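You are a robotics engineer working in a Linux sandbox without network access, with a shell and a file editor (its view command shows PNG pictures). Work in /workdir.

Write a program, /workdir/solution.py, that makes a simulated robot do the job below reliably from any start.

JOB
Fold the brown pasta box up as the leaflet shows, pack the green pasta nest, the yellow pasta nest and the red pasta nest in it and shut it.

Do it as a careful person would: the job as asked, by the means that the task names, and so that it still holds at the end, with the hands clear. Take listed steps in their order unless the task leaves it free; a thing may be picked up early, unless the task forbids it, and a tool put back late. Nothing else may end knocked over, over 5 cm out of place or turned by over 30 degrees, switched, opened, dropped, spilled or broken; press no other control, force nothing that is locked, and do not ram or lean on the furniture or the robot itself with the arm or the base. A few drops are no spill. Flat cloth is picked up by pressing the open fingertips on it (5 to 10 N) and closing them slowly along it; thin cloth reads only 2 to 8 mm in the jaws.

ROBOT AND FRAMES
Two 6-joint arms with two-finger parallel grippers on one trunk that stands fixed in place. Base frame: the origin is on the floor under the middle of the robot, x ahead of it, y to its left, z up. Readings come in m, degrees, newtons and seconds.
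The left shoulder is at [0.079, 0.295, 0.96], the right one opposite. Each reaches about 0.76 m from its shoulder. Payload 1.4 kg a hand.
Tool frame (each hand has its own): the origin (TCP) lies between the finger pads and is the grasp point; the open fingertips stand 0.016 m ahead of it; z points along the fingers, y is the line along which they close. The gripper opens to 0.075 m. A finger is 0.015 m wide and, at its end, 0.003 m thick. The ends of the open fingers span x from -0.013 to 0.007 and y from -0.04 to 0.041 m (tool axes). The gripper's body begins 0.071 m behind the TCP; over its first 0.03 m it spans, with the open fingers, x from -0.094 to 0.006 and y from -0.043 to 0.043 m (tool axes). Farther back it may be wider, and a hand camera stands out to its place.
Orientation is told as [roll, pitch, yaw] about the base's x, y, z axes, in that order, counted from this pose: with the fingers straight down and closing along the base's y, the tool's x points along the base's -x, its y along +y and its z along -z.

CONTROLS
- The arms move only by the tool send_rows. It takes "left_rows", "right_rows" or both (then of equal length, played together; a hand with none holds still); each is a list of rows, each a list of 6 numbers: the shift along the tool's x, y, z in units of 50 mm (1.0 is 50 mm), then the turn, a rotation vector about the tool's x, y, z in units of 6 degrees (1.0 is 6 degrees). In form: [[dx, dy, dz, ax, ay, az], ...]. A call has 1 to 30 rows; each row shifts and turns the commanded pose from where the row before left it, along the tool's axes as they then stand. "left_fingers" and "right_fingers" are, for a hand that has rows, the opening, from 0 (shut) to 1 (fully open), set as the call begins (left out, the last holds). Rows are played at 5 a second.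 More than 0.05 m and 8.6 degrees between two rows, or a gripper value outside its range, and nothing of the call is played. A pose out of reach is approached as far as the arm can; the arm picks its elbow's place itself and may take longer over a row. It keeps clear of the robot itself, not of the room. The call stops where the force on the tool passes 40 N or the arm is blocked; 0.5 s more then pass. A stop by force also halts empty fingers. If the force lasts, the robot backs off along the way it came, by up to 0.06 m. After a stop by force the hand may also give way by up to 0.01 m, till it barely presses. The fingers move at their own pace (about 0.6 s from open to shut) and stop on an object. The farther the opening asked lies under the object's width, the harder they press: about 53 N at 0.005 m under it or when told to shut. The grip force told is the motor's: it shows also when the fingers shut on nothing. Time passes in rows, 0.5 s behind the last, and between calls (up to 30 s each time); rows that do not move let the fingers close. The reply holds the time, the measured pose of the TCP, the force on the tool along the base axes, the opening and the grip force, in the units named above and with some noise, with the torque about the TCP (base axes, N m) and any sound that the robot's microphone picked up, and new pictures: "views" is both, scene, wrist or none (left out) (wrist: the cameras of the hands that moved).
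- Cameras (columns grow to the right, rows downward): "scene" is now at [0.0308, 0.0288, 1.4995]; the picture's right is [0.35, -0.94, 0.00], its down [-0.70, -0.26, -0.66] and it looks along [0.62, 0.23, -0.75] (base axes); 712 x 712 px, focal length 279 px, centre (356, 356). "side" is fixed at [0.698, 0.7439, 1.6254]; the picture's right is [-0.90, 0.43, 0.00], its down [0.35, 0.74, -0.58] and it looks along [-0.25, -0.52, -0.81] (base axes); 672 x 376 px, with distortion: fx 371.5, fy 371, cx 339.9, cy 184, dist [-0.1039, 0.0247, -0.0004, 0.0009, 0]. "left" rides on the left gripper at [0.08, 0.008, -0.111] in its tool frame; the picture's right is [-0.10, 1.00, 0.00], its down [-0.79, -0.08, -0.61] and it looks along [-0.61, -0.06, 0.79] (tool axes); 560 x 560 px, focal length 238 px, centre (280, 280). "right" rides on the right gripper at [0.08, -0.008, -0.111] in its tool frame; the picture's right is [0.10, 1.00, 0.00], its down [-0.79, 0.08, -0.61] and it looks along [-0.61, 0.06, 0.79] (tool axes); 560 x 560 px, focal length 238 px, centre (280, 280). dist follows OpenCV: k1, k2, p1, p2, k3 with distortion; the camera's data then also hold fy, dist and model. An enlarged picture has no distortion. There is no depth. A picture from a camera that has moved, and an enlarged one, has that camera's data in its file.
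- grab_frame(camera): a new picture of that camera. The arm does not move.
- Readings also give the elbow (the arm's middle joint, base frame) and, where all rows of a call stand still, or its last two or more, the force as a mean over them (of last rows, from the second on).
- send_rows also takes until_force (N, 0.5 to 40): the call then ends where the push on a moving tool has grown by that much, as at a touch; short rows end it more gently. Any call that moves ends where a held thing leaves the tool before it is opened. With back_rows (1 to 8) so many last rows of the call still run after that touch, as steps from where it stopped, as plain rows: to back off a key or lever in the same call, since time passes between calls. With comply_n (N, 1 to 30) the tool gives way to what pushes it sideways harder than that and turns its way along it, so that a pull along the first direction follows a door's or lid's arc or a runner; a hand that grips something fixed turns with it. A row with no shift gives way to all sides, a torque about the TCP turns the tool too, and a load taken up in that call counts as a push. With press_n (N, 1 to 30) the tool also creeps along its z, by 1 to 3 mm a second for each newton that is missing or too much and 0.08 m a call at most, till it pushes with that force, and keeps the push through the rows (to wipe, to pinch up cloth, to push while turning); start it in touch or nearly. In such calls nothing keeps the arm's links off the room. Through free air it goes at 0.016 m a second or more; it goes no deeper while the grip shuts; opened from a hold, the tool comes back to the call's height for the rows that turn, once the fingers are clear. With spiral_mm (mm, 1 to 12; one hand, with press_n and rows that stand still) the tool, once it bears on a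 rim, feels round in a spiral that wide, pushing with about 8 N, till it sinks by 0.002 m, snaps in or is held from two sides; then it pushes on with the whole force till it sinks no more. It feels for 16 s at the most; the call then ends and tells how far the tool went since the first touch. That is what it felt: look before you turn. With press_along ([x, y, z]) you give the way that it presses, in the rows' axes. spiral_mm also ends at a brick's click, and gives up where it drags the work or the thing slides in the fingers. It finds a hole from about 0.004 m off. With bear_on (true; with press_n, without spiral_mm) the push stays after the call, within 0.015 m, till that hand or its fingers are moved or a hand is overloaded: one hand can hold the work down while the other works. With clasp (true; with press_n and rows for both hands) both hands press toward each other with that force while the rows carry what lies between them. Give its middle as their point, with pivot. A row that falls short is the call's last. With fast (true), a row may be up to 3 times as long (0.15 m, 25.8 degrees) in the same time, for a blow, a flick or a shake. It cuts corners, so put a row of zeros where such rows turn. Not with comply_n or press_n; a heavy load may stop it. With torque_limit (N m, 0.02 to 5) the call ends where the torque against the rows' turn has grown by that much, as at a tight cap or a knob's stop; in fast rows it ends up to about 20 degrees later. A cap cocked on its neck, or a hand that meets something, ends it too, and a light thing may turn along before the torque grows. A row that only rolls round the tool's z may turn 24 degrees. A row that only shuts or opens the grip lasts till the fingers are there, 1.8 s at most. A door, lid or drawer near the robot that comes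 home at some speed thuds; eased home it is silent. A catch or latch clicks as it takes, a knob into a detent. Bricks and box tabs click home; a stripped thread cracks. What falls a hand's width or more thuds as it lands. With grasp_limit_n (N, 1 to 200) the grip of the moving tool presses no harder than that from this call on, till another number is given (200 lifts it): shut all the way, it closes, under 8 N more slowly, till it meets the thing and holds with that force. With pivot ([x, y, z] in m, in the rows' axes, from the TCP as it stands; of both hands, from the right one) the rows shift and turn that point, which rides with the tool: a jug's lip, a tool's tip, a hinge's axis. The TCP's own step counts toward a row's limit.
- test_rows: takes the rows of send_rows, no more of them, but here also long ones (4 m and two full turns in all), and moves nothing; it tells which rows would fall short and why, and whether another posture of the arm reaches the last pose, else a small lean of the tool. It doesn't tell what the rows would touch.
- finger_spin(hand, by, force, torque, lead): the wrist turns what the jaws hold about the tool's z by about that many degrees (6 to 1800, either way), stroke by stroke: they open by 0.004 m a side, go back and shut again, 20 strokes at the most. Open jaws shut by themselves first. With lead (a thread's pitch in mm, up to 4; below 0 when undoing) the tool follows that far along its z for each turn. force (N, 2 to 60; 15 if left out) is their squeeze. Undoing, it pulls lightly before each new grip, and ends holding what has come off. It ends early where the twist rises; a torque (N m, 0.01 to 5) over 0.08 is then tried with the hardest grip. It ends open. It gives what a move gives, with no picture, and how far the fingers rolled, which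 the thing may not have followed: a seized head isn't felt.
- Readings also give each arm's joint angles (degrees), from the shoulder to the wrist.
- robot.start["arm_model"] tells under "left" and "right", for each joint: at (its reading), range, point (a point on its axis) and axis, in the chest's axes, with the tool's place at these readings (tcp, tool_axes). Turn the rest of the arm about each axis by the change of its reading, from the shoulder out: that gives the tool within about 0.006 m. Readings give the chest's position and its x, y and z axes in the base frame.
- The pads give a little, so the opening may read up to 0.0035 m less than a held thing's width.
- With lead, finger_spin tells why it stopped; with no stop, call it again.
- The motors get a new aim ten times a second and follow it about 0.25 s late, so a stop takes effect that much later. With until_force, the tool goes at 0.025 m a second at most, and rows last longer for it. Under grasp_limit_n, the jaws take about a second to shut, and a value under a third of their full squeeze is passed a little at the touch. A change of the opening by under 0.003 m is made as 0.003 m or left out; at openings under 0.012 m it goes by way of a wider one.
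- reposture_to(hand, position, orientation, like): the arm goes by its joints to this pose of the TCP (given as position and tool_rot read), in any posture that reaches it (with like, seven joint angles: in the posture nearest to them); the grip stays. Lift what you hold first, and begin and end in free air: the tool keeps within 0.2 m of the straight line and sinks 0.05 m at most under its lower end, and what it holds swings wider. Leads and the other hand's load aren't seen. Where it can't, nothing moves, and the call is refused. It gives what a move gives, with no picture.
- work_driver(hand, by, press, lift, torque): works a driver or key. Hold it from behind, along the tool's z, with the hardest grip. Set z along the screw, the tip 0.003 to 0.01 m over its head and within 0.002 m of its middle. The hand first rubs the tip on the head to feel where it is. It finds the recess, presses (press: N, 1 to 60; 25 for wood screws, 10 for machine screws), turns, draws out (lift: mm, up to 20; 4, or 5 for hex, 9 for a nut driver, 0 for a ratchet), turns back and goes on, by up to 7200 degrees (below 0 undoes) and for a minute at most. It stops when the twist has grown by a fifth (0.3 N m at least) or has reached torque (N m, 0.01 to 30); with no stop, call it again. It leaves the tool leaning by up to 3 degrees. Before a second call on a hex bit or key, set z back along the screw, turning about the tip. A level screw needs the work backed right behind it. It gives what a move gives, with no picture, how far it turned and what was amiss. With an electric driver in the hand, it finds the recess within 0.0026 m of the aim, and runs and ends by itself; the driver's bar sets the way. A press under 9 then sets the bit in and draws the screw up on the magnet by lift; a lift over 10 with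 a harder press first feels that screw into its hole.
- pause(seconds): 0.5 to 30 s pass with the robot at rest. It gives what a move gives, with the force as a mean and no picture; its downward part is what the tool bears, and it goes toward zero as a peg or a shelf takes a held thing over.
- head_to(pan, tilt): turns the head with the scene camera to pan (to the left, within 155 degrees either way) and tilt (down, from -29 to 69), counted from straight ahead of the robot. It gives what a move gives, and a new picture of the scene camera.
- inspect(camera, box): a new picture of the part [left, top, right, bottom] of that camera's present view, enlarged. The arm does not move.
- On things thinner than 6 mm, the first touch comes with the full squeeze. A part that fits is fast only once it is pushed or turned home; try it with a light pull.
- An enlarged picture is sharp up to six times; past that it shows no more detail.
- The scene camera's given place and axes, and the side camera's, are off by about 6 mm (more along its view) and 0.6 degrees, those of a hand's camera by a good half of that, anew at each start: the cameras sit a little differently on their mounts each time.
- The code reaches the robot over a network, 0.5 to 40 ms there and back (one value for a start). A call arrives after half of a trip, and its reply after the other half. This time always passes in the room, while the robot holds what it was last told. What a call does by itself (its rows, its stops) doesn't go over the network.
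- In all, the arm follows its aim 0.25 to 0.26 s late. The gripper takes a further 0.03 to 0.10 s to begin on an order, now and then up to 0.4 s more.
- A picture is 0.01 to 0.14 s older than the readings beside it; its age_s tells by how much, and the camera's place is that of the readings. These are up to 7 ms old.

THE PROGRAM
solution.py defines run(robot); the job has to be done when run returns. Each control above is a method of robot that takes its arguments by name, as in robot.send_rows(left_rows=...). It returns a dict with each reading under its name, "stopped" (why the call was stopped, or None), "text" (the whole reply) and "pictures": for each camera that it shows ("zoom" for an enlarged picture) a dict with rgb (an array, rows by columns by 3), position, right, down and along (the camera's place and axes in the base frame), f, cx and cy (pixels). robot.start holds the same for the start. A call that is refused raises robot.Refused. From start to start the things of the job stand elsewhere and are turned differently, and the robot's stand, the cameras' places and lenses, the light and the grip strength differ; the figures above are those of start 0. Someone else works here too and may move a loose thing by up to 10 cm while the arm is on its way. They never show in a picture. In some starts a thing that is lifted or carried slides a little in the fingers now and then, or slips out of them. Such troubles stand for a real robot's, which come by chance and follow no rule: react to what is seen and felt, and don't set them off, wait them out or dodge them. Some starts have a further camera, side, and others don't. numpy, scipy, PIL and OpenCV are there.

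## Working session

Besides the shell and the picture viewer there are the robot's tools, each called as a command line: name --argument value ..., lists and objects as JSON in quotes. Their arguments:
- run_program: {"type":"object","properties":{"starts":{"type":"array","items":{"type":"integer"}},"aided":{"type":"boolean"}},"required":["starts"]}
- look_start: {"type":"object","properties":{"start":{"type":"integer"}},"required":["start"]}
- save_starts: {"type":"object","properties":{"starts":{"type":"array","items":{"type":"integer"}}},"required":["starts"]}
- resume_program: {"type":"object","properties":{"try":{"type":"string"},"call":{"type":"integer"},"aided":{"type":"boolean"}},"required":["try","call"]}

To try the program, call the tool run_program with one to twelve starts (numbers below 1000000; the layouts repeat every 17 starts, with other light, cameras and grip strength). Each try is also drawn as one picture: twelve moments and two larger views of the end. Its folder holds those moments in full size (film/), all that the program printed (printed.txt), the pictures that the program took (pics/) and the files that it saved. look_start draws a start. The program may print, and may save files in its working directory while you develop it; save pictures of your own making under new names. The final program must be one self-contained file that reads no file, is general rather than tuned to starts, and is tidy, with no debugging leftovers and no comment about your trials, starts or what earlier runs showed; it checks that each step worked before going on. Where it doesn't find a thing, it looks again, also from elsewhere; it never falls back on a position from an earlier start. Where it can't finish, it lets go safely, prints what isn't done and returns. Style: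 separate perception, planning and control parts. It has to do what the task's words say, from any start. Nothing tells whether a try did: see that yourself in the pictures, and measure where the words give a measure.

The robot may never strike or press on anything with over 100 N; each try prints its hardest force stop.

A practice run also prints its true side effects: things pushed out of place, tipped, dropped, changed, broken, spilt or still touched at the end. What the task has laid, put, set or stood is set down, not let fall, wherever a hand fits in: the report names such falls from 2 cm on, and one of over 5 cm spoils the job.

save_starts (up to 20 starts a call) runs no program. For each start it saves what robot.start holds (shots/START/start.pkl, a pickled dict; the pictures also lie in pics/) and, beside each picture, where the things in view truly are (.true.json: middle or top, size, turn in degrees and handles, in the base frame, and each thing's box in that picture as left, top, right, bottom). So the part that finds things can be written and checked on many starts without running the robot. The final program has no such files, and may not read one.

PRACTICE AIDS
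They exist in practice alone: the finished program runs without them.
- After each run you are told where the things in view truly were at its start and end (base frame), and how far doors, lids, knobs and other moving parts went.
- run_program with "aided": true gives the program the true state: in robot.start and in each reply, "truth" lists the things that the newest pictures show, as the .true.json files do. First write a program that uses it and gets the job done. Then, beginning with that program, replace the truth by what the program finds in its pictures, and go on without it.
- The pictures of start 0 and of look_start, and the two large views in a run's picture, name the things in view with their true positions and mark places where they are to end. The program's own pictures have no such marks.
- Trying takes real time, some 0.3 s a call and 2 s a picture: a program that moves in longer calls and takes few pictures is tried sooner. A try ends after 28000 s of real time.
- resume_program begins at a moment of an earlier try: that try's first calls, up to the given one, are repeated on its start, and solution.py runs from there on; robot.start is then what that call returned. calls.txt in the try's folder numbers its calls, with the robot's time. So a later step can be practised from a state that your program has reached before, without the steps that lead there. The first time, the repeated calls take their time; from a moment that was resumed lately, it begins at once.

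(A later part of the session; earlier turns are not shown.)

```bash
cd /workdir; cat src/e_plan.py
```

```text
# ======================================================================================
# Planning: ways for the hands
# ======================================================================================

LEAD_IN = 13.0
COUNTER = -0.7 * np.array([1, 1, 0])


def spread(count, most):
    return np.unique(np.linspace(0, count - 1, most).round().astype(int))


class Stroke:
    """One of the choices for one arm: its tool poses, and the force that a spot of the hand exerts at each."""

    def __init__(self, arm, choices, index, cost):
        self.arm, self.hand, self.cost = arm, arm.hand, cost
        self.tools, self.spot, self.forces = choices.tools[index], choices.spots[index], choices.forces[index]
        self.gap, self.boxes, self.entry = choices.gap, choices.boxes, choices.entry
        self.manner, self.after, self.strain = choices.manner, choices.after, choices.strain
        self.joints, self.points = arm.solve(self.tools), place(self.tools, self.spot)

    def aims(self, load=1.0, shift=(0, 0, 0), extra=(0, 0, 0)):
        return self.arm.aim(self.arm.solve(pose(shift) @ self.tools), self.forces * load + extra, self.spot)

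    def outline(self):
        """Balls round the arm and the hand, both where they are and where the motors aim."""
        some, outset = spread(len(self.tools), 5), self.arm.solve(pose(LEAD_IN * self.entry) @ self.tools[0])
        aims = np.vstack([self.arm.aim(outset), self.aims()[some], self.aims(extra=self.strain)[-1]])
        balls = np.vstack([*self.arm.outline(np.vstack([outset, self.joints[some]]), self.gap), *self.arm.told_outline(aims, self.gap)])
        return balls[np.unique((balls / 14).round(), axis=0, return_index=True)[1]]


class Choices:
    """Many ways to do the same thing: tools (m, n, 4, 4), spots (m, 3), forces (m, n, 3), dislike (m).

    The box is in the given shapes along the way, the fingers may touch the named panels, and they come in from entry.
    """

    def __init__(self, tools, spots, forces, gap, dislike, boxes, touched, entry):
        self.tools, self.gap, self.boxes, self.touched, self.entry = tools, gap, boxes, touched, entry
        self.spots = np.broadcast_to(spots, (len(tools), 3))
        self.forces = np.broadcast_to(np.array(forces, float), tools.shape[:2] + (3,))
        self.dislike = np.broadcast_to(dislike, len(tools))
        self.manner, self.after, self.joints, self.strain = 'hold', {}, {}, np.zeros(3)

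    def meant(self, manner, after=()):
        """Notes in what manner the stroke is to be made, and the angles that it should leave behind."""
        self.manner, self.after = manner, dict(after)
        return self

    def against(self, stroke):
        """The same holds, strained against the stroke's push, and disliked by the moment with which it would turn the box."""
        levers = stroke.points - (self.tools[:, -1, :3, 3] + rotate(self.tools[:, -1, :3, :3], self.spots))[:, None]
        holds = copy.copy(self)
        holds.strain = max(COUNTER * stroke.forces, key=np.linalg.norm)
        holds.dislike = self.dislike + shortfall(-np.abs(np.cross(levers, stroke.forces)[..., 2]).max(1), -1000, -250)
        return holds


def shortfall(have, least, ample):
    """Nothing where there is ample room, 1 at the least that will do, and endless below that."""
    return np.where(have < least, np.inf, np.maximum((ample - have) / (ample - least), 0) ** 2)


def cost_of(plan):
    return sum(stroke.cost for stroke in plan) if plan else np.inf


class Planner:
    """Picks, from the ways to do a thing, those that the arms reach with room to spare.

    After failures it is less strict about which is best, so that it does not pick the same one again.
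    """

    def __init__(self, arms, table):
        self.arms, self.table, self.nests, self.failures = arms, table, [], 0

    @property
    def low(self):
        return self.table.low + self.nests

    def room(self, arm, q, gap):
        """How near the arm comes to the platform or a tall thing, and all but its fingers to the table."""
        balls = arm.outline(q, gap)
        palm = carry(arm.tool(q), PALM)
        return np.minimum(clearance(balls, [PLATFORM] + self.table.tall), (palm[..., 2] - palm[..., 3]).min(-1) - self.table.height + 10)

    def box_room(self, tools, gap, box, touched=()):
        """How near the hand comes to the box and low things, but for its fingers and the panels that they are to touch."""
        reach = tools[..., :3, 3].reshape(-1, 3)
        blocks = {name: block for name, block in [*box.blocks().items(), *enumerate(self.low)]
                  if name == 'base' or block.distance(reach).min() < 200}
        fingers = carry(tools, hand_balls(gap)[:-len(PALM)])
        room = [clearance(fingers, [block]) + (14 if name in touched else 0) for name, block in blocks.items()]
        return np.minimum(np.min(room, 0), clearance(carry(tools, PALM), blocks.values()) - 3)

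    def strokes(self, choices, hand, most=1, beside=None):
        """The best of the choices for a hand, best first, clear of the balls beside."""
        arm, gap = self.arms[hand], choices.gap
        some = spread(choices.tools.shape[1], 7)
        if hand not in choices.joints:
            choices.joints[hand] = arm.solve(np.hstack([pose(LEAD_IN * choices.entry) @ choices.tools[:, :1], choices.tools[:, some]]))
        q, forces = choices.joints[hand], np.insert(choices.forces[:, some], 0, 0, 1)
        forces[:, -1] += choices.strain
        cost = choices.dislike + shortfall(arm.chain.margin(q).min(1), 4, 16)
        cost += min(self.failures, 3) * np.random.default_rng(self.failures).random(len(cost))
        cost[np.abs(np.diff(q, axis=1)).max((1, 2), initial=0) > 2] = np.inf
        order = np.argsort(cost)[:np.isfinite(cost).sum()]
        if beside is not None and len(order):
            order = order[apart(carry(choices.tools[order, -1], rough_hand(gap)), beside) > 10]
        found, size = [], 170 // len(some)
        for first in range(0, len(order), size):
            batch = order[first:first + size]
            limit = sorted(found)[most - 1][0] if len(found) >= most else np.inf
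            if cost[batch[0]] >= limit:
                break
            aims = arm.aim(q[batch], forces[batch], choices.spots[batch][:, None])
            told = arm.told_outline(aims, gap)
            room = np.minimum(self.room(arm, q[batch], gap), clearance(told, [PLATFORM]))
            total = cost[batch] + shortfall(arm.chain.margin(aims).min(1), 1, 6) + shortfall(room.min(1), 12, 30)
            if beside is not None:
                total += shortfall(np.minimum(apart(arm.outline(q[batch], gap), beside), apart(told, beside) - 2).min(1), 10, 32)
            for step in some:
                left = total < limit
                if left.any():
                    room = self.box_room(choices.tools[batch[left], step], gap, choices.boxes[step], choices.touched)
                    total[left] += shortfall(room, 1.5, 7) / 2
            found += [(c, i) for c, i in zip(total, batch) if c < limit]
        return [Stroke(arm, choices, i, c) for c, i in sorted(found)[:most]]

    def single(self, choices, hands=HANDS, beside=None):
        return min((s for hand in hands for s in self.strokes(choices, hand, 1, beside)), key=lambda s: s.cost, default=None)

    def pair(self, holds, works):
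        """The best strokes for one hand to hold while the other does the works, one after the other.

        Where no plain hold leaves room for all of them, the later ones are left to another plan.
        """
        best, plan = np.inf, None
        options = {hand: [] for hand in HANDS}
        for hand, work in itertools.product(HANDS, works):
            options[hand].append(all(options[hand]) and self.strokes(work, hand, 24))
        tries = [(len(works), rank) for rank in (0, 5, 13, 23)] + [(1, rank) for rank in (0, 1, 2, 4, 7, 11, 16) if len(works) > 1]
        for (count, rank), hand in itertools.product(tries, HANDS):
            if not all(options[hand][:count]) or rank >= max(map(len, options[hand][:count])):
                continue
            chosen = [strokes[min(rank, len(strokes) - 1)] for strokes in options[hand][:count]]
            if cost_of(chosen) >= best - 0.3 - (count < len(works)):
                continue
            if hold := self.single(holds.against(chosen[0]), [other(hand)], np.vstack([stroke.outline() for stroke in chosen])):
                chosen += itertools.takewhile(bool, (self.single(work, [hand], hold.outline()) for work in works[count:]))
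                if len(chosen) < len(works):
                    hold.cost += 1.5 if holds.manner == 'hold' else np.inf
                if cost_of([hold] + chosen) < best:
                    best, plan = cost_of([hold] + chosen), [hold] + chosen
        return plan

    def plan(self, box, ways):
        """The best strokes for the ways: a hold and some works for the other hand, or one work alone."""
        holds, *works = ways(box)
        if holds is not None:
            return self.pair(holds, works)
        stroke = self.single(works[0])
        return stroke and [stroke]

    def standing_room(self, box, frames):
        """How much room the box would have at each of the frames, to the table's edge and to the things on it."""
        things = [block for block in self.low + self.table.tall + [PLATFORM] if block.distance(box.frame[:3, 3] + 9 * Z) > 50]
        rim = place(inverse(box.frame), box.rim())
        overhang = np.select([np.arange(len(rim)) < len(PANELS['base'].rim), rim[:, 2] < 12], [-25, 5], np.inf)
        points = place(frames, rim)
        return np.min([(overhang - self.table.top.distance(points)).min(-1), *(block.distance(points).min(-1) for block in things)], 0)

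    def placing(self, box, ways, good, steps=(40, 40, 15)):
        """The plan for the ways at the best place for the box, and a stroke that brings it toward there if it stands elsewhere.

        No place is taken to be better than one with a plan of good cost. If none will do, it looks in finer steps.
        """
        plan, move = self.plan(box, ways), None
        if (best := cost_of(plan)) < good + 0.7:
            return plan, move
        places = np.transpose(grid(range(-7, 8), range(-7, 8), range(-9, 10) if handles(box) else [0])) * steps
        frames = pose(places * [1, 1, 0]) @ box.frame @ pose(rotation=turn(Z, places[:, 2]))
        least = min(self.standing_room(box, box.frame), 12) - 1
        free = np.concatenate([self.standing_room(box, part) for part in np.array_split(frames, 25)]) > least
        places, frames = places[free], frames[free]
        pairs = KDTree(places / steps).query_pairs(1.1, np.inf, output_type='ndarray').T
        lengths = np.linalg.norm((places[pairs[0]] - places[pairs[1]]) / (200, 200, 60), axis=1)
        start = np.abs(places).sum(1).argmin()
        efforts, before = dijkstra(csr_matrix((lengths, pairs), (len(places),) * 2), False, start, True)
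        shapes = [box] + [choices.boxes[-1] for choices in ways(box) if choices]
        for goal in np.argsort(efforts)[1:]:
            if efforts[goal] + 0.7 + good >= best:
                break
            there = min(self.standing_room(shape, frames[goal]) for shape in shapes) > 12 and self.plan(box.at(frames[goal]), ways)
            if efforts[goal] + 0.7 + cost_of(there) < best:
                path = [goal]
                while before[path[-1]] != start:
                    path.append(before[path[-1]])
                if toward := self.move(box, frames[path], least - 4):
                    best, plan, move = efforts[goal] + 0.7 + cost_of(there), there, toward
        return (plan, move) if plan or steps[0] < 40 else self.placing(box, ways, good, (17, 17, 7))

    def move(self, box, frames, least):
        """A stroke that takes the box straight to one of the frames, of which the first are the most welcome."""
        best, found = np.inf, None
        for rank, frame in enumerate(frames):
            passed = np.array([between(box.frame, frame, share) for share in np.linspace(0, 1, 13)])
            if min(rank, 1) + rank / 4 < best and self.standing_room(box, passed).min() > least:
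                for stroke in filter(None, map(self.single, moving_ways([box.at(each) for each in passed[::2]]))):
                    if min(rank, 1) + rank / 4 + stroke.cost < best:
                        best, found = min(rank, 1) + rank / 4 + stroke.cost, stroke
        return found

    def remoteness(self, point):
        """How far the point lies from the nearer shoulder, seen from above."""
        return min(np.linalg.norm((point - arm.chain.points[0])[:2]) for arm in self.arms.values())

    def depots(self, foot, box):
        """The best flat and free places (x, y, z, dislike) to which a remote nest can be drawn."""
        def room(points):
            return min(thing.distance(points + 12 * Z).min() for thing in things)

        things, found = self.table.tall + self.nests + list(box.blocks().values()), []
        for ahead, aside in zip(*grid(*[range(-180, 181, 20)] * 2)):
            point = foot + (ahead, aside, 0)
            if self.remoteness(point) > self.remoteness(foot) - 25 or self.table.top.distance(point) > -50:
                continue
            floors = {self.table.floor(point + rotate(turn(Z, angle), 34 * X)) for angle in range(0, 360, 45)}
            point[2] = max(floors)
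            if len(floors) == 1 and point[2] < foot[2] + 3 and room(point) > 55 and room(np.linspace(foot, point, 9)[1:]) > NEST_RADIUS:
                found.append((*point, max(self.remoteness(point) - 560, 0) / 40 + np.hypot(ahead, aside) / 200 + (foot[2] - point[2]) / 5))
        return sorted(found, key=lambda end: end[3])[:12:2]

    def lookouts(self, hand, box, count, beside):
        """Postures, as unlike each other as can be, from which the hand's camera sees much of the flat blank."""
        arm, random = self.arms[hand], np.random.default_rng(1)
        lean, heading, spin = random.uniform((0, -130, -180), (42, 130, 180), (3000, 3)).T
        tips = place(box.frame, random.uniform((-170, -220, 65), (170, 320, 110), (3000, 3)))
        tools = held_at(tips, turn(Z, heading) @ turn(Y, -lean) @ turn(Z, spin) @ DOWN, TIP * Z)
        seen = place(inverse(tools @ arm.camera), box.rim())
        inside = (np.abs(seen[..., :2] + [0, 0.3] * seen[..., 2:]) < [0.95, 0.65] * seen[..., 2:]).all(-1)
        q = arm.solve(tools)
        q = q[(inside.mean(1) > 0.5) & (arm.chain.margin(q) > 10)]
        q = q[(self.room(arm, q, FULL_GAP) > 50) & (apart(arm.outline(q, FULL_GAP), beside) > 50)]
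        if len(q) < count:
            raise Trouble(f'the {hand} hand cannot look at the box')
        chosen = [np.argmin(np.linalg.norm(q - q.mean(0), axis=1))]
        while len(chosen) < count:
            chosen.append(np.argmax(cdist(q / q.std(0), q[chosen] / q.std(0)).min(1)))
        return q[chosen][np.argsort(q[chosen, 5])]

    def route(self, hand, start, goal, gap, box, beside, wide=18):
        """Joint angles that lead from start to goal, clear of everything and of the balls beside."""
        arm = self.arms[hand]

        def room(q):
            tools = arm.tool(q)
            fingers = carry(tools, hand_balls(gap))
            both = np.concatenate([arm.outline(q, gap), arm.told_outline(arm.aim(q), gap)], -2)
            card = np.minimum(self.box_room(tools, gap, box), (fingers[..., 2] - fingers[..., 3]).min(-1) - self.table.height)
            return np.array([card, self.room(arm, q, gap) - 6, apart(both, beside) - 8, clearance(both, [PLATFORM]) - 8, 4 * arm.chain.margin(q)])

        def clear(a, b):
            count = int(np.abs(b - a).max() / 0.04) + 3
            q = np.linspace(a, b, count)
            tips = place(arm.tool(q), (0, 0, TIP))
            need = np.min([least + wide / 60 * np.linalg.norm(tips - end, axis=1) for end, least in ends], 0)
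            return np.all(room(q) >= np.minimum(need, wide))

        def raised(q, by):
            return arm.solve(pose(by) @ arm.tool(q))

        if room(goal[None])[1:].min() < -4:
            return None
        ends = [(place(arm.tool(q), (0, 0, TIP)), np.minimum(room(q[None]), 6) - 2) for q in (start, goal)]
        if clear(start, goal):
            return np.array([start, goal])
        random = np.random.default_rng(0)
        trees = [[[start]], [[goal]]]
        for attempt in range(120):
            side = attempt % 2
            stem = trees[side][-1 if attempt < 8 else random.integers(len(trees[side]))]
            if attempt < 6:
                q = raised(stem[-1], 40 * Z)
            elif attempt < 8:
                q = np.r_[stem[-1][0], arm.REST[1:]]
            elif random.random() < 0.5:
                q = raised(stem[-1], random.normal(0, 35, 3) + 40 * Z - 30 * arm.tool(stem[-1])[:3, 2])
            else:
                q = stem[-1] + random.uniform(0.2, 1) * (arm.REST - stem[-1]) * (random.random(6) < 0.7)
            if clear(stem[-1], q):
                trees[side].append(stem + [q])
                for branch in sorted(trees[1 - side], key=lambda b: len(b) + np.abs(b[-1] - q).max())[:5]:
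                    if clear(q, branch[-1]):
                        way = stem + [q] + branch[::-1]
                        return np.array(way[::-1] if side else way)
        return self.route(hand, start, goal, gap, box, beside, wide / 2) if wide > 5 else None


def other(hand):
    return HANDS[1 - HANDS.index(hand)]


# ======================================================================================
# Planning: ways to hold and fold card
# ======================================================================================

CORNERS = np.array([(x, y, TIP) for x in (6, -4) for y in (2.5, -2.5)])
KNUCKLES = np.array([(x, y, -12.0) for x in (6, -34) for y in (7, -7)])
DOWN = np.diag([-1.0, 1, -1])


def grid(*values):
    """Each combination of the values, as one array for each."""
    return [np.array(column, float) for column in zip(*itertools.product(*values))]


def slanted(ahead, lean, tilt, spin):
    """Tool rotations with the fingers down, leant toward ahead, tilted across it and spun from it."""
    across = np.cross(ahead, Z)
    return turn(across, lean) @ turn(ahead, tilt) @ turn(Z, spin) @ pointing(-Z, ahead)


def foremost(rotations, ways):
    """The corner of the shut fingertips that leads in a direction."""
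    return CORNERS[np.argmax(rotate(np.swapaxes(rotations, -1, -2), ways) @ CORNERS.T, 1)]


def pressing(boxes, name, points, force):
    """Ways to hold the box still, with the shut fingertips on a panel that lies flat: points (x, y, dislike)."""
    index, lean, heading, spin = grid(range(len(points)), (5, 17, 29, 40), range(-120, 121, 30), range(-135, 136, 45))
    points = np.array(points, float)[index.astype(int)]
    rotations = turn(Z, heading) @ turn(Y, -lean) @ turn(Z, spin) @ DOWN
    spots = foremost(rotations, -Z)
    frames = np.array([box.panel(name) for box in boxes])
    tips = place(frames, np.c_[points[:, :2], np.full(len(points), CARD * (frames[-1, 2, 2] > 0))])
    tools = held_at(np.swapaxes(tips, 0, 1), rotations[:, None], spots[:, None])
    lying = [name for name in PANELS if boxes[-1].panel(name)[2, 2] > 0.97]
    return Choices(tools, spots, force, 0, points[:, 2] + (lean / 55) ** 2, boxes, [name] + lying, Z)


def pushing(boxes, name, points, depths, lifts, inward, leans, touched):
    """Ways to fold with the shut fingers against a panel's edge, at points (x, y, dislike) of it.

    The fingertips reach past the edge by depths, and push with lifts across the panel and with inward along it.
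    Where they can't reach past it, only a finger's flat face finds a hold, with its whole end on the table.
    """
    panel = PANELS[name]
    frames = np.array([box.panel(name) for box in boxes])
    outward, across = rotate(frames[:, :3, :3], panel.outward), frames[:, :3, 2]
    ahead = unit(np.cross(rotate(frames[0, :3, :3], panel.axis), Z))
    tilts, spins = (range(-36, 37, 12), (-90, -60, -20, 20, 60, 90)) if np.any(depths) else ([0], (-90, 90))
    index, lean, tilt, spin = grid(range(len(points)), list(leans), tilts, spins)
    points = np.array(points, float)[index.astype(int)]
    rotations = slanted(ahead, lean, tilt, spin)
    leant = turn(np.cross(ahead, Z), lean)
    spots = foremost(rotations, rotate(leant, ahead - 0.05 * Z))
    fingers = rotate(leant, -Z)[:, None]
    past = np.where(dot(fingers, across)[..., None] < 0, fingers, -outward) * np.reshape(depths, (-1, 1))
    edges = np.swapaxes(place(frames, np.c_[points[:, :2], np.zeros(len(points))]), 0, 1)
    forces = across * np.reshape(lifts, (-1, 1)) - outward * np.reshape(inward, (-1, 1))
    raised = rotate(rotations, spots - foremost(rotations, -Z))[:, 2]
    dislike = points[:, 2] + np.array([leans[value] for value in lean]) + (tilt / 50) ** 2 + 0.3 * cosd(spin)
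    dislike[raised > max(0.7, np.min(depths) / 2)] = np.inf
    return Choices(held_at(edges + past, rotations[:, None], spots[:, None]), spots, forces, 0, dislike, boxes, touched, -ahead)


def sweeping(boxes, name, point, height, forces, slack):
    """Ways to turn an upright panel, with the shut fingertips low on its outer face.

    Higher up, the fingers may stand out toward the panel by the slack of each step at the most.
    """
    frames = np.array([box.panel(name) for box in boxes])
    across = unit(frames[:, :3, 2] * [1, 1, 0])
    turned = np.degrees(np.unwrap(np.arctan2(across[:, 1], across[:, 0])))
    lean, heading, spin, follow = grid((4, 14, 24), range(-180, 180, 40), range(-180, 180, 20), (0, 0.5, 1))
    spins = spin[:, None] + follow[:, None] * (turned - turned[0])
    rotations = (turn(Z, heading) @ turn(Y, -lean))[:, None] @ turn(Z, spins) @ DOWN
    middle = CORNERS.mean(0)
    ways = rotate(np.swapaxes(rotations, -1, -2), across)
    low = (ways @ (CORNERS - middle).T).max(-1)
    high = (ways @ (KNUCKLES - middle).T).max(-1)
    tips = place(frames, (*point, 0)) - across * np.maximum(low, high)[..., None]
    tips[..., 2] = boxes[0].frame[2, 3] + height + 5 * sind(lean)[:, None]
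    dislike = (lean / 45) ** 2 + follow / 8 + shortfall(1 - ((high - low) / slack).max(1), 0, 1)
    forces = across * np.reshape(forces, (-1, 1))
    return Choices(held_at(tips, rotations, middle), middle, forces, 0, dislike, boxes, [name], -across[0])


def rolling(boxes, path, forces, gap, touched):
    """Ways for the leading fingertip of the open hand to follow a path of points, with the fingers upright."""
    across, ahead = boxes[0].frame[:3, :2].T
    along, tilt, spin = grid((-20, 0, 20), range(-36, 37, 9), (-90, 90))
    rotations = slanted(ahead, 0 * tilt, tilt, spin)
    spots = foremost(rotations, -Z)
    spots[:, 1] = np.sign(rotations[:, :, 1] @ ahead) * (gap / 2 + 1.25)
    tips = path + along[:, None, None] * across
    return Choices(held_at(tips, rotations[:, None], spots[:, None]), spots, forces, gap, (tilt / 45) ** 2 + np.abs(along) / 100,
                   boxes, touched, -ahead)


def pinching(boxes, name, thickness, gap, forces=(0, 0, 0)):
    """Ways to hold a panel by its faces, with the fingers over its edge. The forces act at its foot."""
    panel = PANELS[name]
    along, tilt, flip = grid((-30, 0, 30), range(-45, 46, 9), (1, -1))
    fingers = rotate(turn(Z, tilt), -panel.outward)
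    points = panel.crease + 38 * panel.outward + along[:, None] * panel.axis + (thickness - CARD) / 2 * Z
    grips = pose(points, pointing(fingers, flip[:, None] * np.cross(fingers, Z)))
    tools = np.array([box.panel(name) for box in boxes]) @ grips[:, None]
    return Choices(tools, 42 * Z, forces, gap, (tilt / 50) ** 2 + np.abs(along) / 150, boxes, family(name), Z)


def lugging(boxes, name, thickness):
    """Ways to hold a standing wall upright, and bring the box along by it."""
    choices = pinching([box.folded({name: 90}) for box in boxes], name, thickness, 44)
    return choices.meant('lug', {name: max(boxes[0].angles[name], 78)})


def tracing(boxes, path, leans, forces, way, touched, alongs=(0,), extras=None, spins=(-90, -70, 70, 90)):
    """Ways for a fingertip to follow a path (y, z) in the box's frame, with the fingers leant toward way * y."""
    frame, extras = boxes[0].frame, extras or {0: 0}
    ahead = frame[:3, 1] * way
    along, extra, tilt, spin = grid(alongs, list(extras), range(-36, 37, 12), spins)
    rotations = slanted(ahead, extra[:, None] + np.array(leans, float), tilt[:, None], spin[:, None])
    spots = foremost(rotations[:, len(path) // 2], ahead - 0.3 * Z)
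    tips = place(frame, np.insert(np.array(path, float), 0, 0, 1)) + along[:, None, None] * frame[:3, 0]
    tools = held_at(tips, rotations, spots[:, None])
    tools[..., 2, 3] += np.maximum(0, frame[2, 3] + 2 - place(tools, CORNERS)[..., 2].min(-1))
    dislike = np.abs(along) / 100 + np.array([extras[value] for value in extra]) + (tilt / 50) ** 2 + 0.3 * cosd(spin)
    forces = np.insert(np.array(forces, float), 0, 0, 1) @ frame[:3, :3].T
    return Choices(tools, spots, forces, 0, dislike, boxes, touched, -ahead)


def carrying(box, start, ends):
    """Ways to lift a nest, level, from its foot at start over the box's walls to one of the ends (x, y, z, dislike)."""
    index, lean, heading, veer = grid(range(len(ends)), (0, 12, 20, 27, 34, 40, 46), range(-104, 105, 8), range(-60, 61, 20))
    ends, shares = np.array(ends, float)[index.astype(int)], np.array([0, 0, 1 / 4, 2 / 4, 3 / 4, 1, 1])
    feet = start + shares[:, None] * (ends[:, None, :3] - start)
    feet[:, 1:-1, 2] = box.frame[2, 3] + WALL + 16
    rotations, spot = turn(Z, heading[:, None] + veer[:, None] * shares) @ turn(Y, -lean)[:, None] @ DOWN, 12 * Z
    tools = held_at(feet + (10 + lean / 15)[:, None, None] * Z, rotations, spot)
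    dislike = ends[:, 3] + (lean / 50) ** 2 + np.abs(veer) / 200
    return Choices(tools, spot, np.zeros(3), 2 * NEST_RADIUS + 9, dislike, [box] * len(shares), ['base'], Z)


def dragging(box, start, ends):
    """Ways to draw a nest from start to one of the ends (x, y, z, dislike), with the shut fingertips pressed lightly on its top."""
    index, lean, heading, spin = grid(range(len(ends)), range(40, 69, 4), range(-64, 65, 6), (-90, -55, 55, 90))
    ends, shares = np.array(ends, float)[index.astype(int)], np.linspace(0, 1, 5)
    rotations = turn(Z, heading) @ turn(Y, -lean) @ turn(Z, spin) @ DOWN
    spots, way = foremost(rotations, -Z), ends[:, None, :3] - start
    tools = held_at(start + NEST_HEIGHT * Z + shares[:, None] * way - 5 * unit(way), rotations[:, None], spots[:, None])
    forces = np.c_[[0, 1.5, 1.5, 1.5, 1.5]] * unit(way) - 4 * Z
    return Choices(tools, spots, forces, 0, ends[:, 3] + (lean / 70) ** 2, [box] * len(shares), [], Z)
```

```bash
cd /workdir; cat src/f_steps.py
```

```text
# ======================================================================================
# Planning: the steps of the leaflet
# ======================================================================================
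# Each function gives the ways to hold the box, then the ways to make each stroke that is still needed.
# A flat panel is first nudged up by friction on its edge. Then its crease is broken, and at last set by folding it
# far past its place, for it keeps only a little over half of its fold.

SIDES = ['left side', 'right side']
FRONT = ['front wall', 'wall top', 'inner wall']
LID = ['back wall', 'lid', 'flap']
LOCKED = dict.fromkeys(SIDES + ['left front ear', 'right front ear'], 89) | dict(zip(FRONT, (90, 81, 98)))
KEPT = 0.58
AJAR = 58
NUDGE_LEANS = {-14: 0, -10: 0.3, -5: 2.5}
BREAK_LEANS = {0: 0.4, 8: 0.1, 16: 0}
SET_LEANS = {0: 0.1, 8: 0, 16: 0}
NEST_PLACES = [(-46, -18), (46, -18), (0, 37)]


def bent(box, names, rows):
    return [box.folded(dict(zip(names, row))) for row in np.reshape(rows, (len(rows), -1))]


def edge_points(name, spread):
    panel = PANELS[name]
    edge = panel.crease + panel.outward * panel.length
    return [(*(edge + panel.axis * along)[:2], abs(along) / 120) for along in (-spread, 0, spread)]


def stiff_crease_strokes(box, name, top, depth):
    """The strokes that fold a side or a wing to top."""
    now, lever, points, touched = box.angles[name], PANELS[name].length - 1, edge_points(name, 22), family(name)
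    strokes = []
    if now < 10:
        angles = np.array([0, 0, 4, 8, 13, 18, 24, 30])
        lifts = np.r_[-6, (40 + 9 * angles[1:]) / lever]
        strokes.append(pushing(bent(box, [name], angles), name, points, 0, lifts, 17, NUDGE_LEANS, touched).meant('nudge', {name: 11}))
    if now < 33:
        angles = np.r_[max(now, 9), np.linspace(max(now, 9), 76, 7)]
        lifts = np.interp(angles - angles[0], [0, 19, 53, 67], [0, 390, 390, 280]) / lever
        inward = np.r_[0, np.interp(angles[1:], [10, 50, 76], [9.5, 6.5, 4])]
        strokes.append(pushing(bent(box, [name], angles), name, points, 5.5, lifts, inward, BREAK_LEANS, touched).meant('push', {name: 42}))
    angles = np.linspace(max(now, 42) - 7, top, 8)
    lifts = np.interp(angles - angles[0], [15, 55, 105], [0, 130, 200]) / (lever - depth)
    last = pushing(bent(box, [name], angles), name, points, depth, lifts, 0, SET_LEANS, touched)
    return strokes + [last.meant('set', {name: max(now, KEPT * top - 2)})]


def weak_crease_strokes(box, name, points, top):
    """A nudge for the wall top or the flap, and a push that folds it to top, by the far edge of what hangs on it."""
    touched, now = family(name), max(box.angles[name], 11)
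    nudge = pushing(bent(box, [name], [0, 0, 4, 9, 17, 27, 38, 49]), touched[-1], points, 0, [-6, 1, 1.2, 1.6, 2.5, 3.6, 4.5, 4.8],
                    [14, 14, 14, 14, 14, 13, 11, 9], NUDGE_LEANS, touched)
    push = pushing(bent(box, [name], np.r_[now, np.linspace(now, top, 7)]), touched[-1], points, 7, [0, 0, 2, 4, 4.5, 4, 3, 2.5],
                   [0, 4, 4, 3, 2, 0, 0, 0], BREAK_LEANS, touched)
    return nudge.meant('nudge', {name: 18}), push.meant('push', {name: 52})


def laying_hold(box, chain, name, top, spots, force):
    """Ways to lay a chain of panels flat, and hold it there while the named crease is folded to top."""
    boxes = bent(box, chain, np.outer([1, 0.5, 0], [box.angles[each] for each in chain]))
    return pressing(boxes + [boxes[-1].folded({name: top})], chain[-1], spots, -force * Z)


def side_ways(box, name, top):
    way = PANELS[name].outward[0]
    spots = [(-way * x, y, abs(x - 10) / 150) for x in (-10, 20, 50) for y in (-45, 0, 45)]
    return pressing(bent(box, [name], [0, top]), 'base', spots, -20 * Z), *stiff_crease_strokes(box, name, top, 15)


def ear_ways(box, name, top):
    now, panel = box.angles[name], PANELS[name]
    way, end = np.sign(panel.crease[:2])
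    upright, point = box.folded({panel.parent: 88}), (way * 100, end * 115)
    spots = [(x, y, 0) for x in (-45, 0, 45) for y in (-40, 0, 40)] + [(x, -end * y, 0.1) for x in (-45, 0, 45) for y in (110, 160)]
    strokes = []
    if now < 33:
        angles = np.r_[-22, np.linspace(0, 80, 7)]
        forces, slack = np.interp(angles, [0, 25, 60, 80], [0, 3, 3, 1]), np.interp(angles, [-22, 0, 40], [14, 9, 5])
        strokes.append(sweeping(bent(upright, [name], angles), name, point, 16, forces, slack).meant('push', {name: 40}))
    angles = np.linspace(max(now, 40) - 18, top, 10)
    forces = np.interp(angles - angles[0], [18, 53, 133], [0, 1, 2.5])
    strokes.append(sweeping(bent(upright, [name], angles), name, point, 19, forces, 10).meant('set', {name: KEPT * top}))
    return pressing(bent(box, [name], [0, top]), 'base', spots, -12 * Z), *strokes


def top_ways(box):
    """The crease under the wall top is broken while the front wall is held flat, for the ears would give way to its stiffness."""
    flat = box.folded({'front wall': 0, 'wall top': box.angles['wall top'] + box.angles['inner wall'], 'inner wall': 0})
    nudge, push = weak_crease_strokes(flat, 'wall top', [(x, -181, 0.1) for x in (-48, 48)] + edge_points('inner wall', 18), 110)
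    spots = [(x, y, (y + 96) / 60) for x in (-70, -14, 0, 14, 70) for y in (-87, -96)]
    return laying_hold(box, FRONT[:1], 'wall top', 110, spots, 19), *([nudge] if flat.angles['wall top'] < 4 else []), push


def front_ways(box):
    """The front wall is raised by the inner wall, which is held by its faces."""
    wall, top, inner = (box.angles[name] for name in FRONT)
    walls, slopes = np.linspace(wall, 88, 8), np.linspace(np.clip(wall + top + inner, 68, 100), 124, 8)
    boxes = bent(box, FRONT[:2], np.c_[walls, slopes - walls - inner])
    forces = np.array([shape.panel('front wall')[:3, 2] for shape in boxes]) * np.c_[[0, 3, 4.5, 4.5, 4.5, 4, 3, 2]]
    spots = [(x, y, abs(x) / 150 + max(y - 50, 0) / 150) for x in (-60, -30, 0, 30, 60) for y in (30, 50, 68)]
    hoist = pinching(boxes, 'inner wall', CARD, 70, forces).meant('hoist', {'front wall': 46})
    return pressing(bent(box, FRONT[:1], [0, 90]), 'base', spots, -16 * Z), hoist


def prop_ways(box, name):
    """A side that has sagged as its ears were folded is stood upright again."""
    return None, lugging([box], name, CARD)


def roll_ways(box):
    """The inner wall is rolled over the ears, unless it hangs down inside already, and is squeezed home.

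    The finger begins near the wall top, where it raises the front wall, and then wipes along toward the inner wall's edge.
    """
    wall, top, inner = (box.angles[name] for name in FRONT)
    leaning = 4 * (wall + top + inner > 130)
    # front wall, wall top, inner wall, where on that the fingertip lies, and its force
    rows = np.array([(wall, top, inner, -140, leaning), ((wall + 86) / 2, top + 6, inner, -140, leaning),
                     (86, min(top + 16, 82 - inner), inner, -145, leaning), (87, 82 - inner, inner, -163, leaning),
                     (88, 80, 14, -165, 3), (88, 80, 24, -166, 5), (88, 80, 34, -167, 6), (88, 80, 45, -167, 6), (88, 80, 56, -167, 5)])
    manner, rows = ('squeeze', rows[-1:]) if wall + top + inner > 235 else ('roll', rows)
    boxes = bent(box, FRONT, rows[:, :3])
    path = np.array([place(shape.panel('inner wall'), (0, point, -1)) for shape, point in zip(boxes, rows[:, 3])])
    path[0] -= 38 * max(cosd(wall + top + inner), 0) * box.frame[:3, 1]
    roll = rolling(boxes, path, -np.outer(rows[:, 4], Z), 62, FRONT)
    spots = [(x, y, abs(x) / 150) for x in (-30, 0, 30) for y in (50, 100, 140)]
    return pressing(bent(box, FRONT, [(50, 0, 0), (90, 90, 0)]), 'base', spots, -14 * Z), roll.meant(manner, LOCKED)


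def wing_ways(box, name, top):
    way = PANELS[name].outward[0]
    spots = [(-way * x, y, abs(x - 10) / 150) for x in (-10, 20, 50) for y in (160, 195, 230)]
    return laying_hold(box, LID[:2], name, top, spots, 20), *stiff_crease_strokes(box.folded({'back wall': 0, 'lid': 0}), name, top, 10)


def flap_ways(box, top):
    """The flap is nudged if it is flat, and else folded to top."""
    nudge, push = weak_crease_strokes(box.folded({'back wall': 0, 'lid': 0}), 'flap', edge_points('flap', 35), top)
    spots = [(x, y, abs(x) / 150 + (205 - y) / 200) for x in (-35, 0, 35) for y in (160, 180, 205)]
    return laying_hold(box, LID[:2], 'flap', 100, spots, 18), nudge if box.angles['flap'] < 11 else push


def base_hold(box):
    spots = [(x, y, abs(x) / 150) for x in (-60, -30, 0, 30, 60) for y in (-40, -25)]
    return pressing([box, box.folded({'back wall': 88, 'lid': 27})], 'base', spots, -16 * Z)


def back_ways(box, manner):
    """The back wall is raised, with the lid, by a finger under the flap's edge."""
    wall, lid, flap = (box.angles[name] for name in LID)
    # back wall, lid, how much more the flap bends, and the fingers' lean
    if flap < 35:
        rows = [(5, 3, 2, 33), (11, 8, 4, 37), (19, 15, 6, 40), (28, 24, 8, 41), (38, 32, 8, 41), (50, 32, 8, 40), (62, 30, 8, 38),
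                (75, 28, 8, 35), (88, 26, 8, 32)]
    else:
        rows = [(12, 4, 5, 36), (24, 6, 5, 41), (36, 8, 5, 41), (48, 10, 5, 41), (59, 12, 5, 40), (70, 14, 5, 38), (80, 17, 5, 35),
                (90, 22, 5, 32)]
    rows = np.array([(wall, lid, 0, 30)] + [row for row in rows if row[0] + row[1] > wall + lid + 5]) + [0, 0, flap, 0]
    boxes, path, forces = bent(box, LID, rows[:, :3]), [], []
    for shape, lean in zip(boxes, rows[:, 3]):
        frame, fingers = inverse(box.frame) @ shape.panel('flap'), np.array([0, -sind(lean), -cosd(lean)])
        path.append((place(frame, (0, 308.5, 0)) + 9 * (fingers if fingers @ frame[:3, 2] < 0 else -frame[:3, 1]))[1:])
        forces.append(0.6 * unit([-path[-1][1], path[-1][0] - 76.5]))
    forces = np.array(forces)
    forces[:3, 0] -= np.array([1, 0.8, 0.4]) * (2.5 if flap < 35 else 1)
    lift = tracing(boxes, path, rows[:, 3], forces, -1, family('back wall'), (-30, 0, 30))
    return base_hold(box), lift.meant(manner, zip(LID, (40, 6)))


def lay_ways(box):
    spots = [(x, y, abs(x) / 100 + (y - 170) / 200) for x in (-30, 0, 30) for y in (170, 190, 220)]
    shapes = np.outer(np.linspace(1, 0, 5), [box.angles[name] for name in LID[:2]])
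    return base_hold(box), pressing(bent(box, LID[:2], shapes), 'lid', spots, -4 * Z).meant('lay', zip(LID, (3, 3)))


def free_places(box):
    """The nests' places that are not taken, shifted away from nests that stand too near."""
    spots = np.transpose(grid(range(-52, 53, 2), range(-30, 42)))
    room = cdist(spots, [*box.nests.values(), (0, 999)]).min(1) - 2 * NEST_RADIUS
    for wanted in NEST_PLACES:
        away = np.linalg.norm(spots - wanted, axis=1)
        best = np.argmin(away + 3 * np.maximum(13 - room, 0) + 999 * (away > 25))
        if room[best] > 2:
            yield place(box.frame, (*spots[best], CARD))


def packing_ways(box, foot):
    """The free place that is farthest from the robot is filled first, so that the hand need not reach over a nest."""
    free = list(free_places(box))
    if not free:
        raise Trouble('no place is left in the box')
    ends = [(*end, 1.2 * rank) for rank, end in enumerate(sorted(free, key=lambda end: -np.hypot(*end[:2])))]
    return None, carrying(box, foot, ends).meant('carry')


def fetching_ways(box, foot, depots):
    """A nest that is too remote to be gripped well is drawn nearer."""
    return None, dragging(box, foot, depots(foot, box) or [(*foot - X, np.inf)]).meant('slide')


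def flap_edge(box):
    return place(box.panel('flap'), (0, 308.5, 0))


def on_lid(wall, lid, along, force, lean):
    """A step of the lid's push: its shape, the leading fingertip's place and force (y, z), and the fingers' lean."""
    frame = Box(np.eye(4)).folded({'back wall': wall, 'lid': lid}).panel('lid')
    return wall, lid, *place(frame, (PANELS['lid'].crease[1] + along) * Y)[1:], *force * frame[1:3, 2], lean


def on_wall(wall, lid, force):
    """A step in which the trailing fingertip pushes the back wall, and the leading one keeps off the lid."""
    frame, lean = Box(np.eye(4)).folded({'back wall': wall}).panel('back wall'), min(137 - wall, 80)
    return wall, lid, *(place(frame, 118 * Y)[1:] + (FULL_GAP + 2) * np.array([-cosd(lean), sind(lean)])), *force * frame[1:3, 2], lean


def lid_push(box):
    """The leading finger of the open hand lays the lid over, and the other one comes to stand behind the back wall.

    A lid that is folded already would jam its wings on the ears, unless that other finger stands the wall up first.
    """
    wall, lid, flap = (box.angles[name] for name in LID)
    closing = [on_lid(90, *row) for row in ((AJAR, 65, 4.5, 38), (60, 65, 5, 37), (64, 64, 5.5, 36), (68, 62, 6, 35), (74, 61, 11, 35),
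                                            (80, 60, 16, 34), (86, 60, 12, 31), (90, 60, 10, 28))]
    if wall + lid > 150:
        rows = [on_lid(86, 68, 62, 0, 38)] * 7 + closing[3:4] * 3 + closing[3:]
    elif lid > 28:
        first = on_lid(wall - 2, lid - 4, 70, 0, 80)
        rows = [first] + [on_wall(angle, lid, min((angle - 48) / 7, 5)) for angle in np.linspace(max(wall + 5, 57), 90, 6)] + closing
    else:
        rows = [on_lid(*row) for row in ((wall - 4, lid - 3, 100, 0, 50), (56, 8, 90, 1, 46), (70, 10, 80, 1.5, 42), (82, 13, 72, 2, 40),
                                         (90, 20, 68, 3, 38), (90, 34, 66, 4, 38), (90, 46, 66, 5, 38))] + closing
    rows = np.array(rows)
    boxes = [shape.folded({'flap': max(flap, 100 * (shape.angles['lid'] > 62))}) for shape in bent(box, LID[:2], rows[:, :2])]
    push = tracing(boxes, rows[:, 2:4], rows[:, 6], rows[:, 4:6], -1, family('back wall'), spins=(-90, 90))
    leading = np.sign(push.tools[:, 0, :3, 1] @ -box.frame[:3, 1])[:, None] * FULL_GAP / 2 * Y
    push.tools, push.spots, push.gap = push.tools @ pose(-leading)[:, None], push.spots + leading, FULL_GAP
    return push.meant('shut', zip(LID, (90, 90, 85)))


def shutting_ways(box):
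    """One hand lays the lid over. The other backs the front wall, and then tucks the flap in behind it."""
    back = tracing(bent(box, LID[:2], [(90, 30), (90, 45), (90, AJAR)]), [(-79, 35)] * 3, [0] * 3, [(3, 0)] * 3, 1, FRONT,
                   extras={8: 0.2, 16: 0.1, 24: 0, 32: 0, 40: 0.1}, spins=range(-135, 136, 45))
    flap = box.angles['flap']
    rows = np.array([(AJAR, flap, 0), (AJAR, max(flap, 66), 1), (AJAR, max(flap, 80), 2), (AJAR, 94, 3.5), (60, 103, 4.5), (64, 108, 5),
                     (68, 110, 5.5)])
    boxes = bent(box.folded({'back wall': 90}), LID[1:], rows[:, :2])
    path = np.maximum(place(inverse(box.frame), np.array([flap_edge(shape) for shape in boxes]))[:, 1:] - [0, 12], [-np.inf, WALL + 8])
    tuck = tracing(boxes, path, [0] * len(rows), rows[:, 2:] * [1, 0], 1, FRONT + LID, extras={0: 0, 5: 0.05, 10: 0.4},
                   spins=(-100, -90, -80, 80, 90, 100))
    return lid_push(box), back, tuck


def handles(box):
    """The standing walls by which the box can be held, and how thick they are."""
    return {name: CARD for name in SIDES if box.angles[name] > 60} | ({'front wall': 9.2} if box.angles['inner wall'] > 75 else {})


def moving_ways(boxes):
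    """Ways to bring the box along a path: by a standing wall, or else with a finger on the blank."""
    spots = [(x, y, np.hypot(x, y - 50) / 100) for x in (-30, 0, 30) for y in (20, 50, 80)]
    force = -6 * Z + 3.5 * unit(boxes[-1].frame[:3, 3] - boxes[0].frame[:3, 3])
    return [lugging(boxes, *wall) for wall in handles(boxes[0]).items()] or [pressing(boxes, 'base', spots, force).meant('slide')]
```

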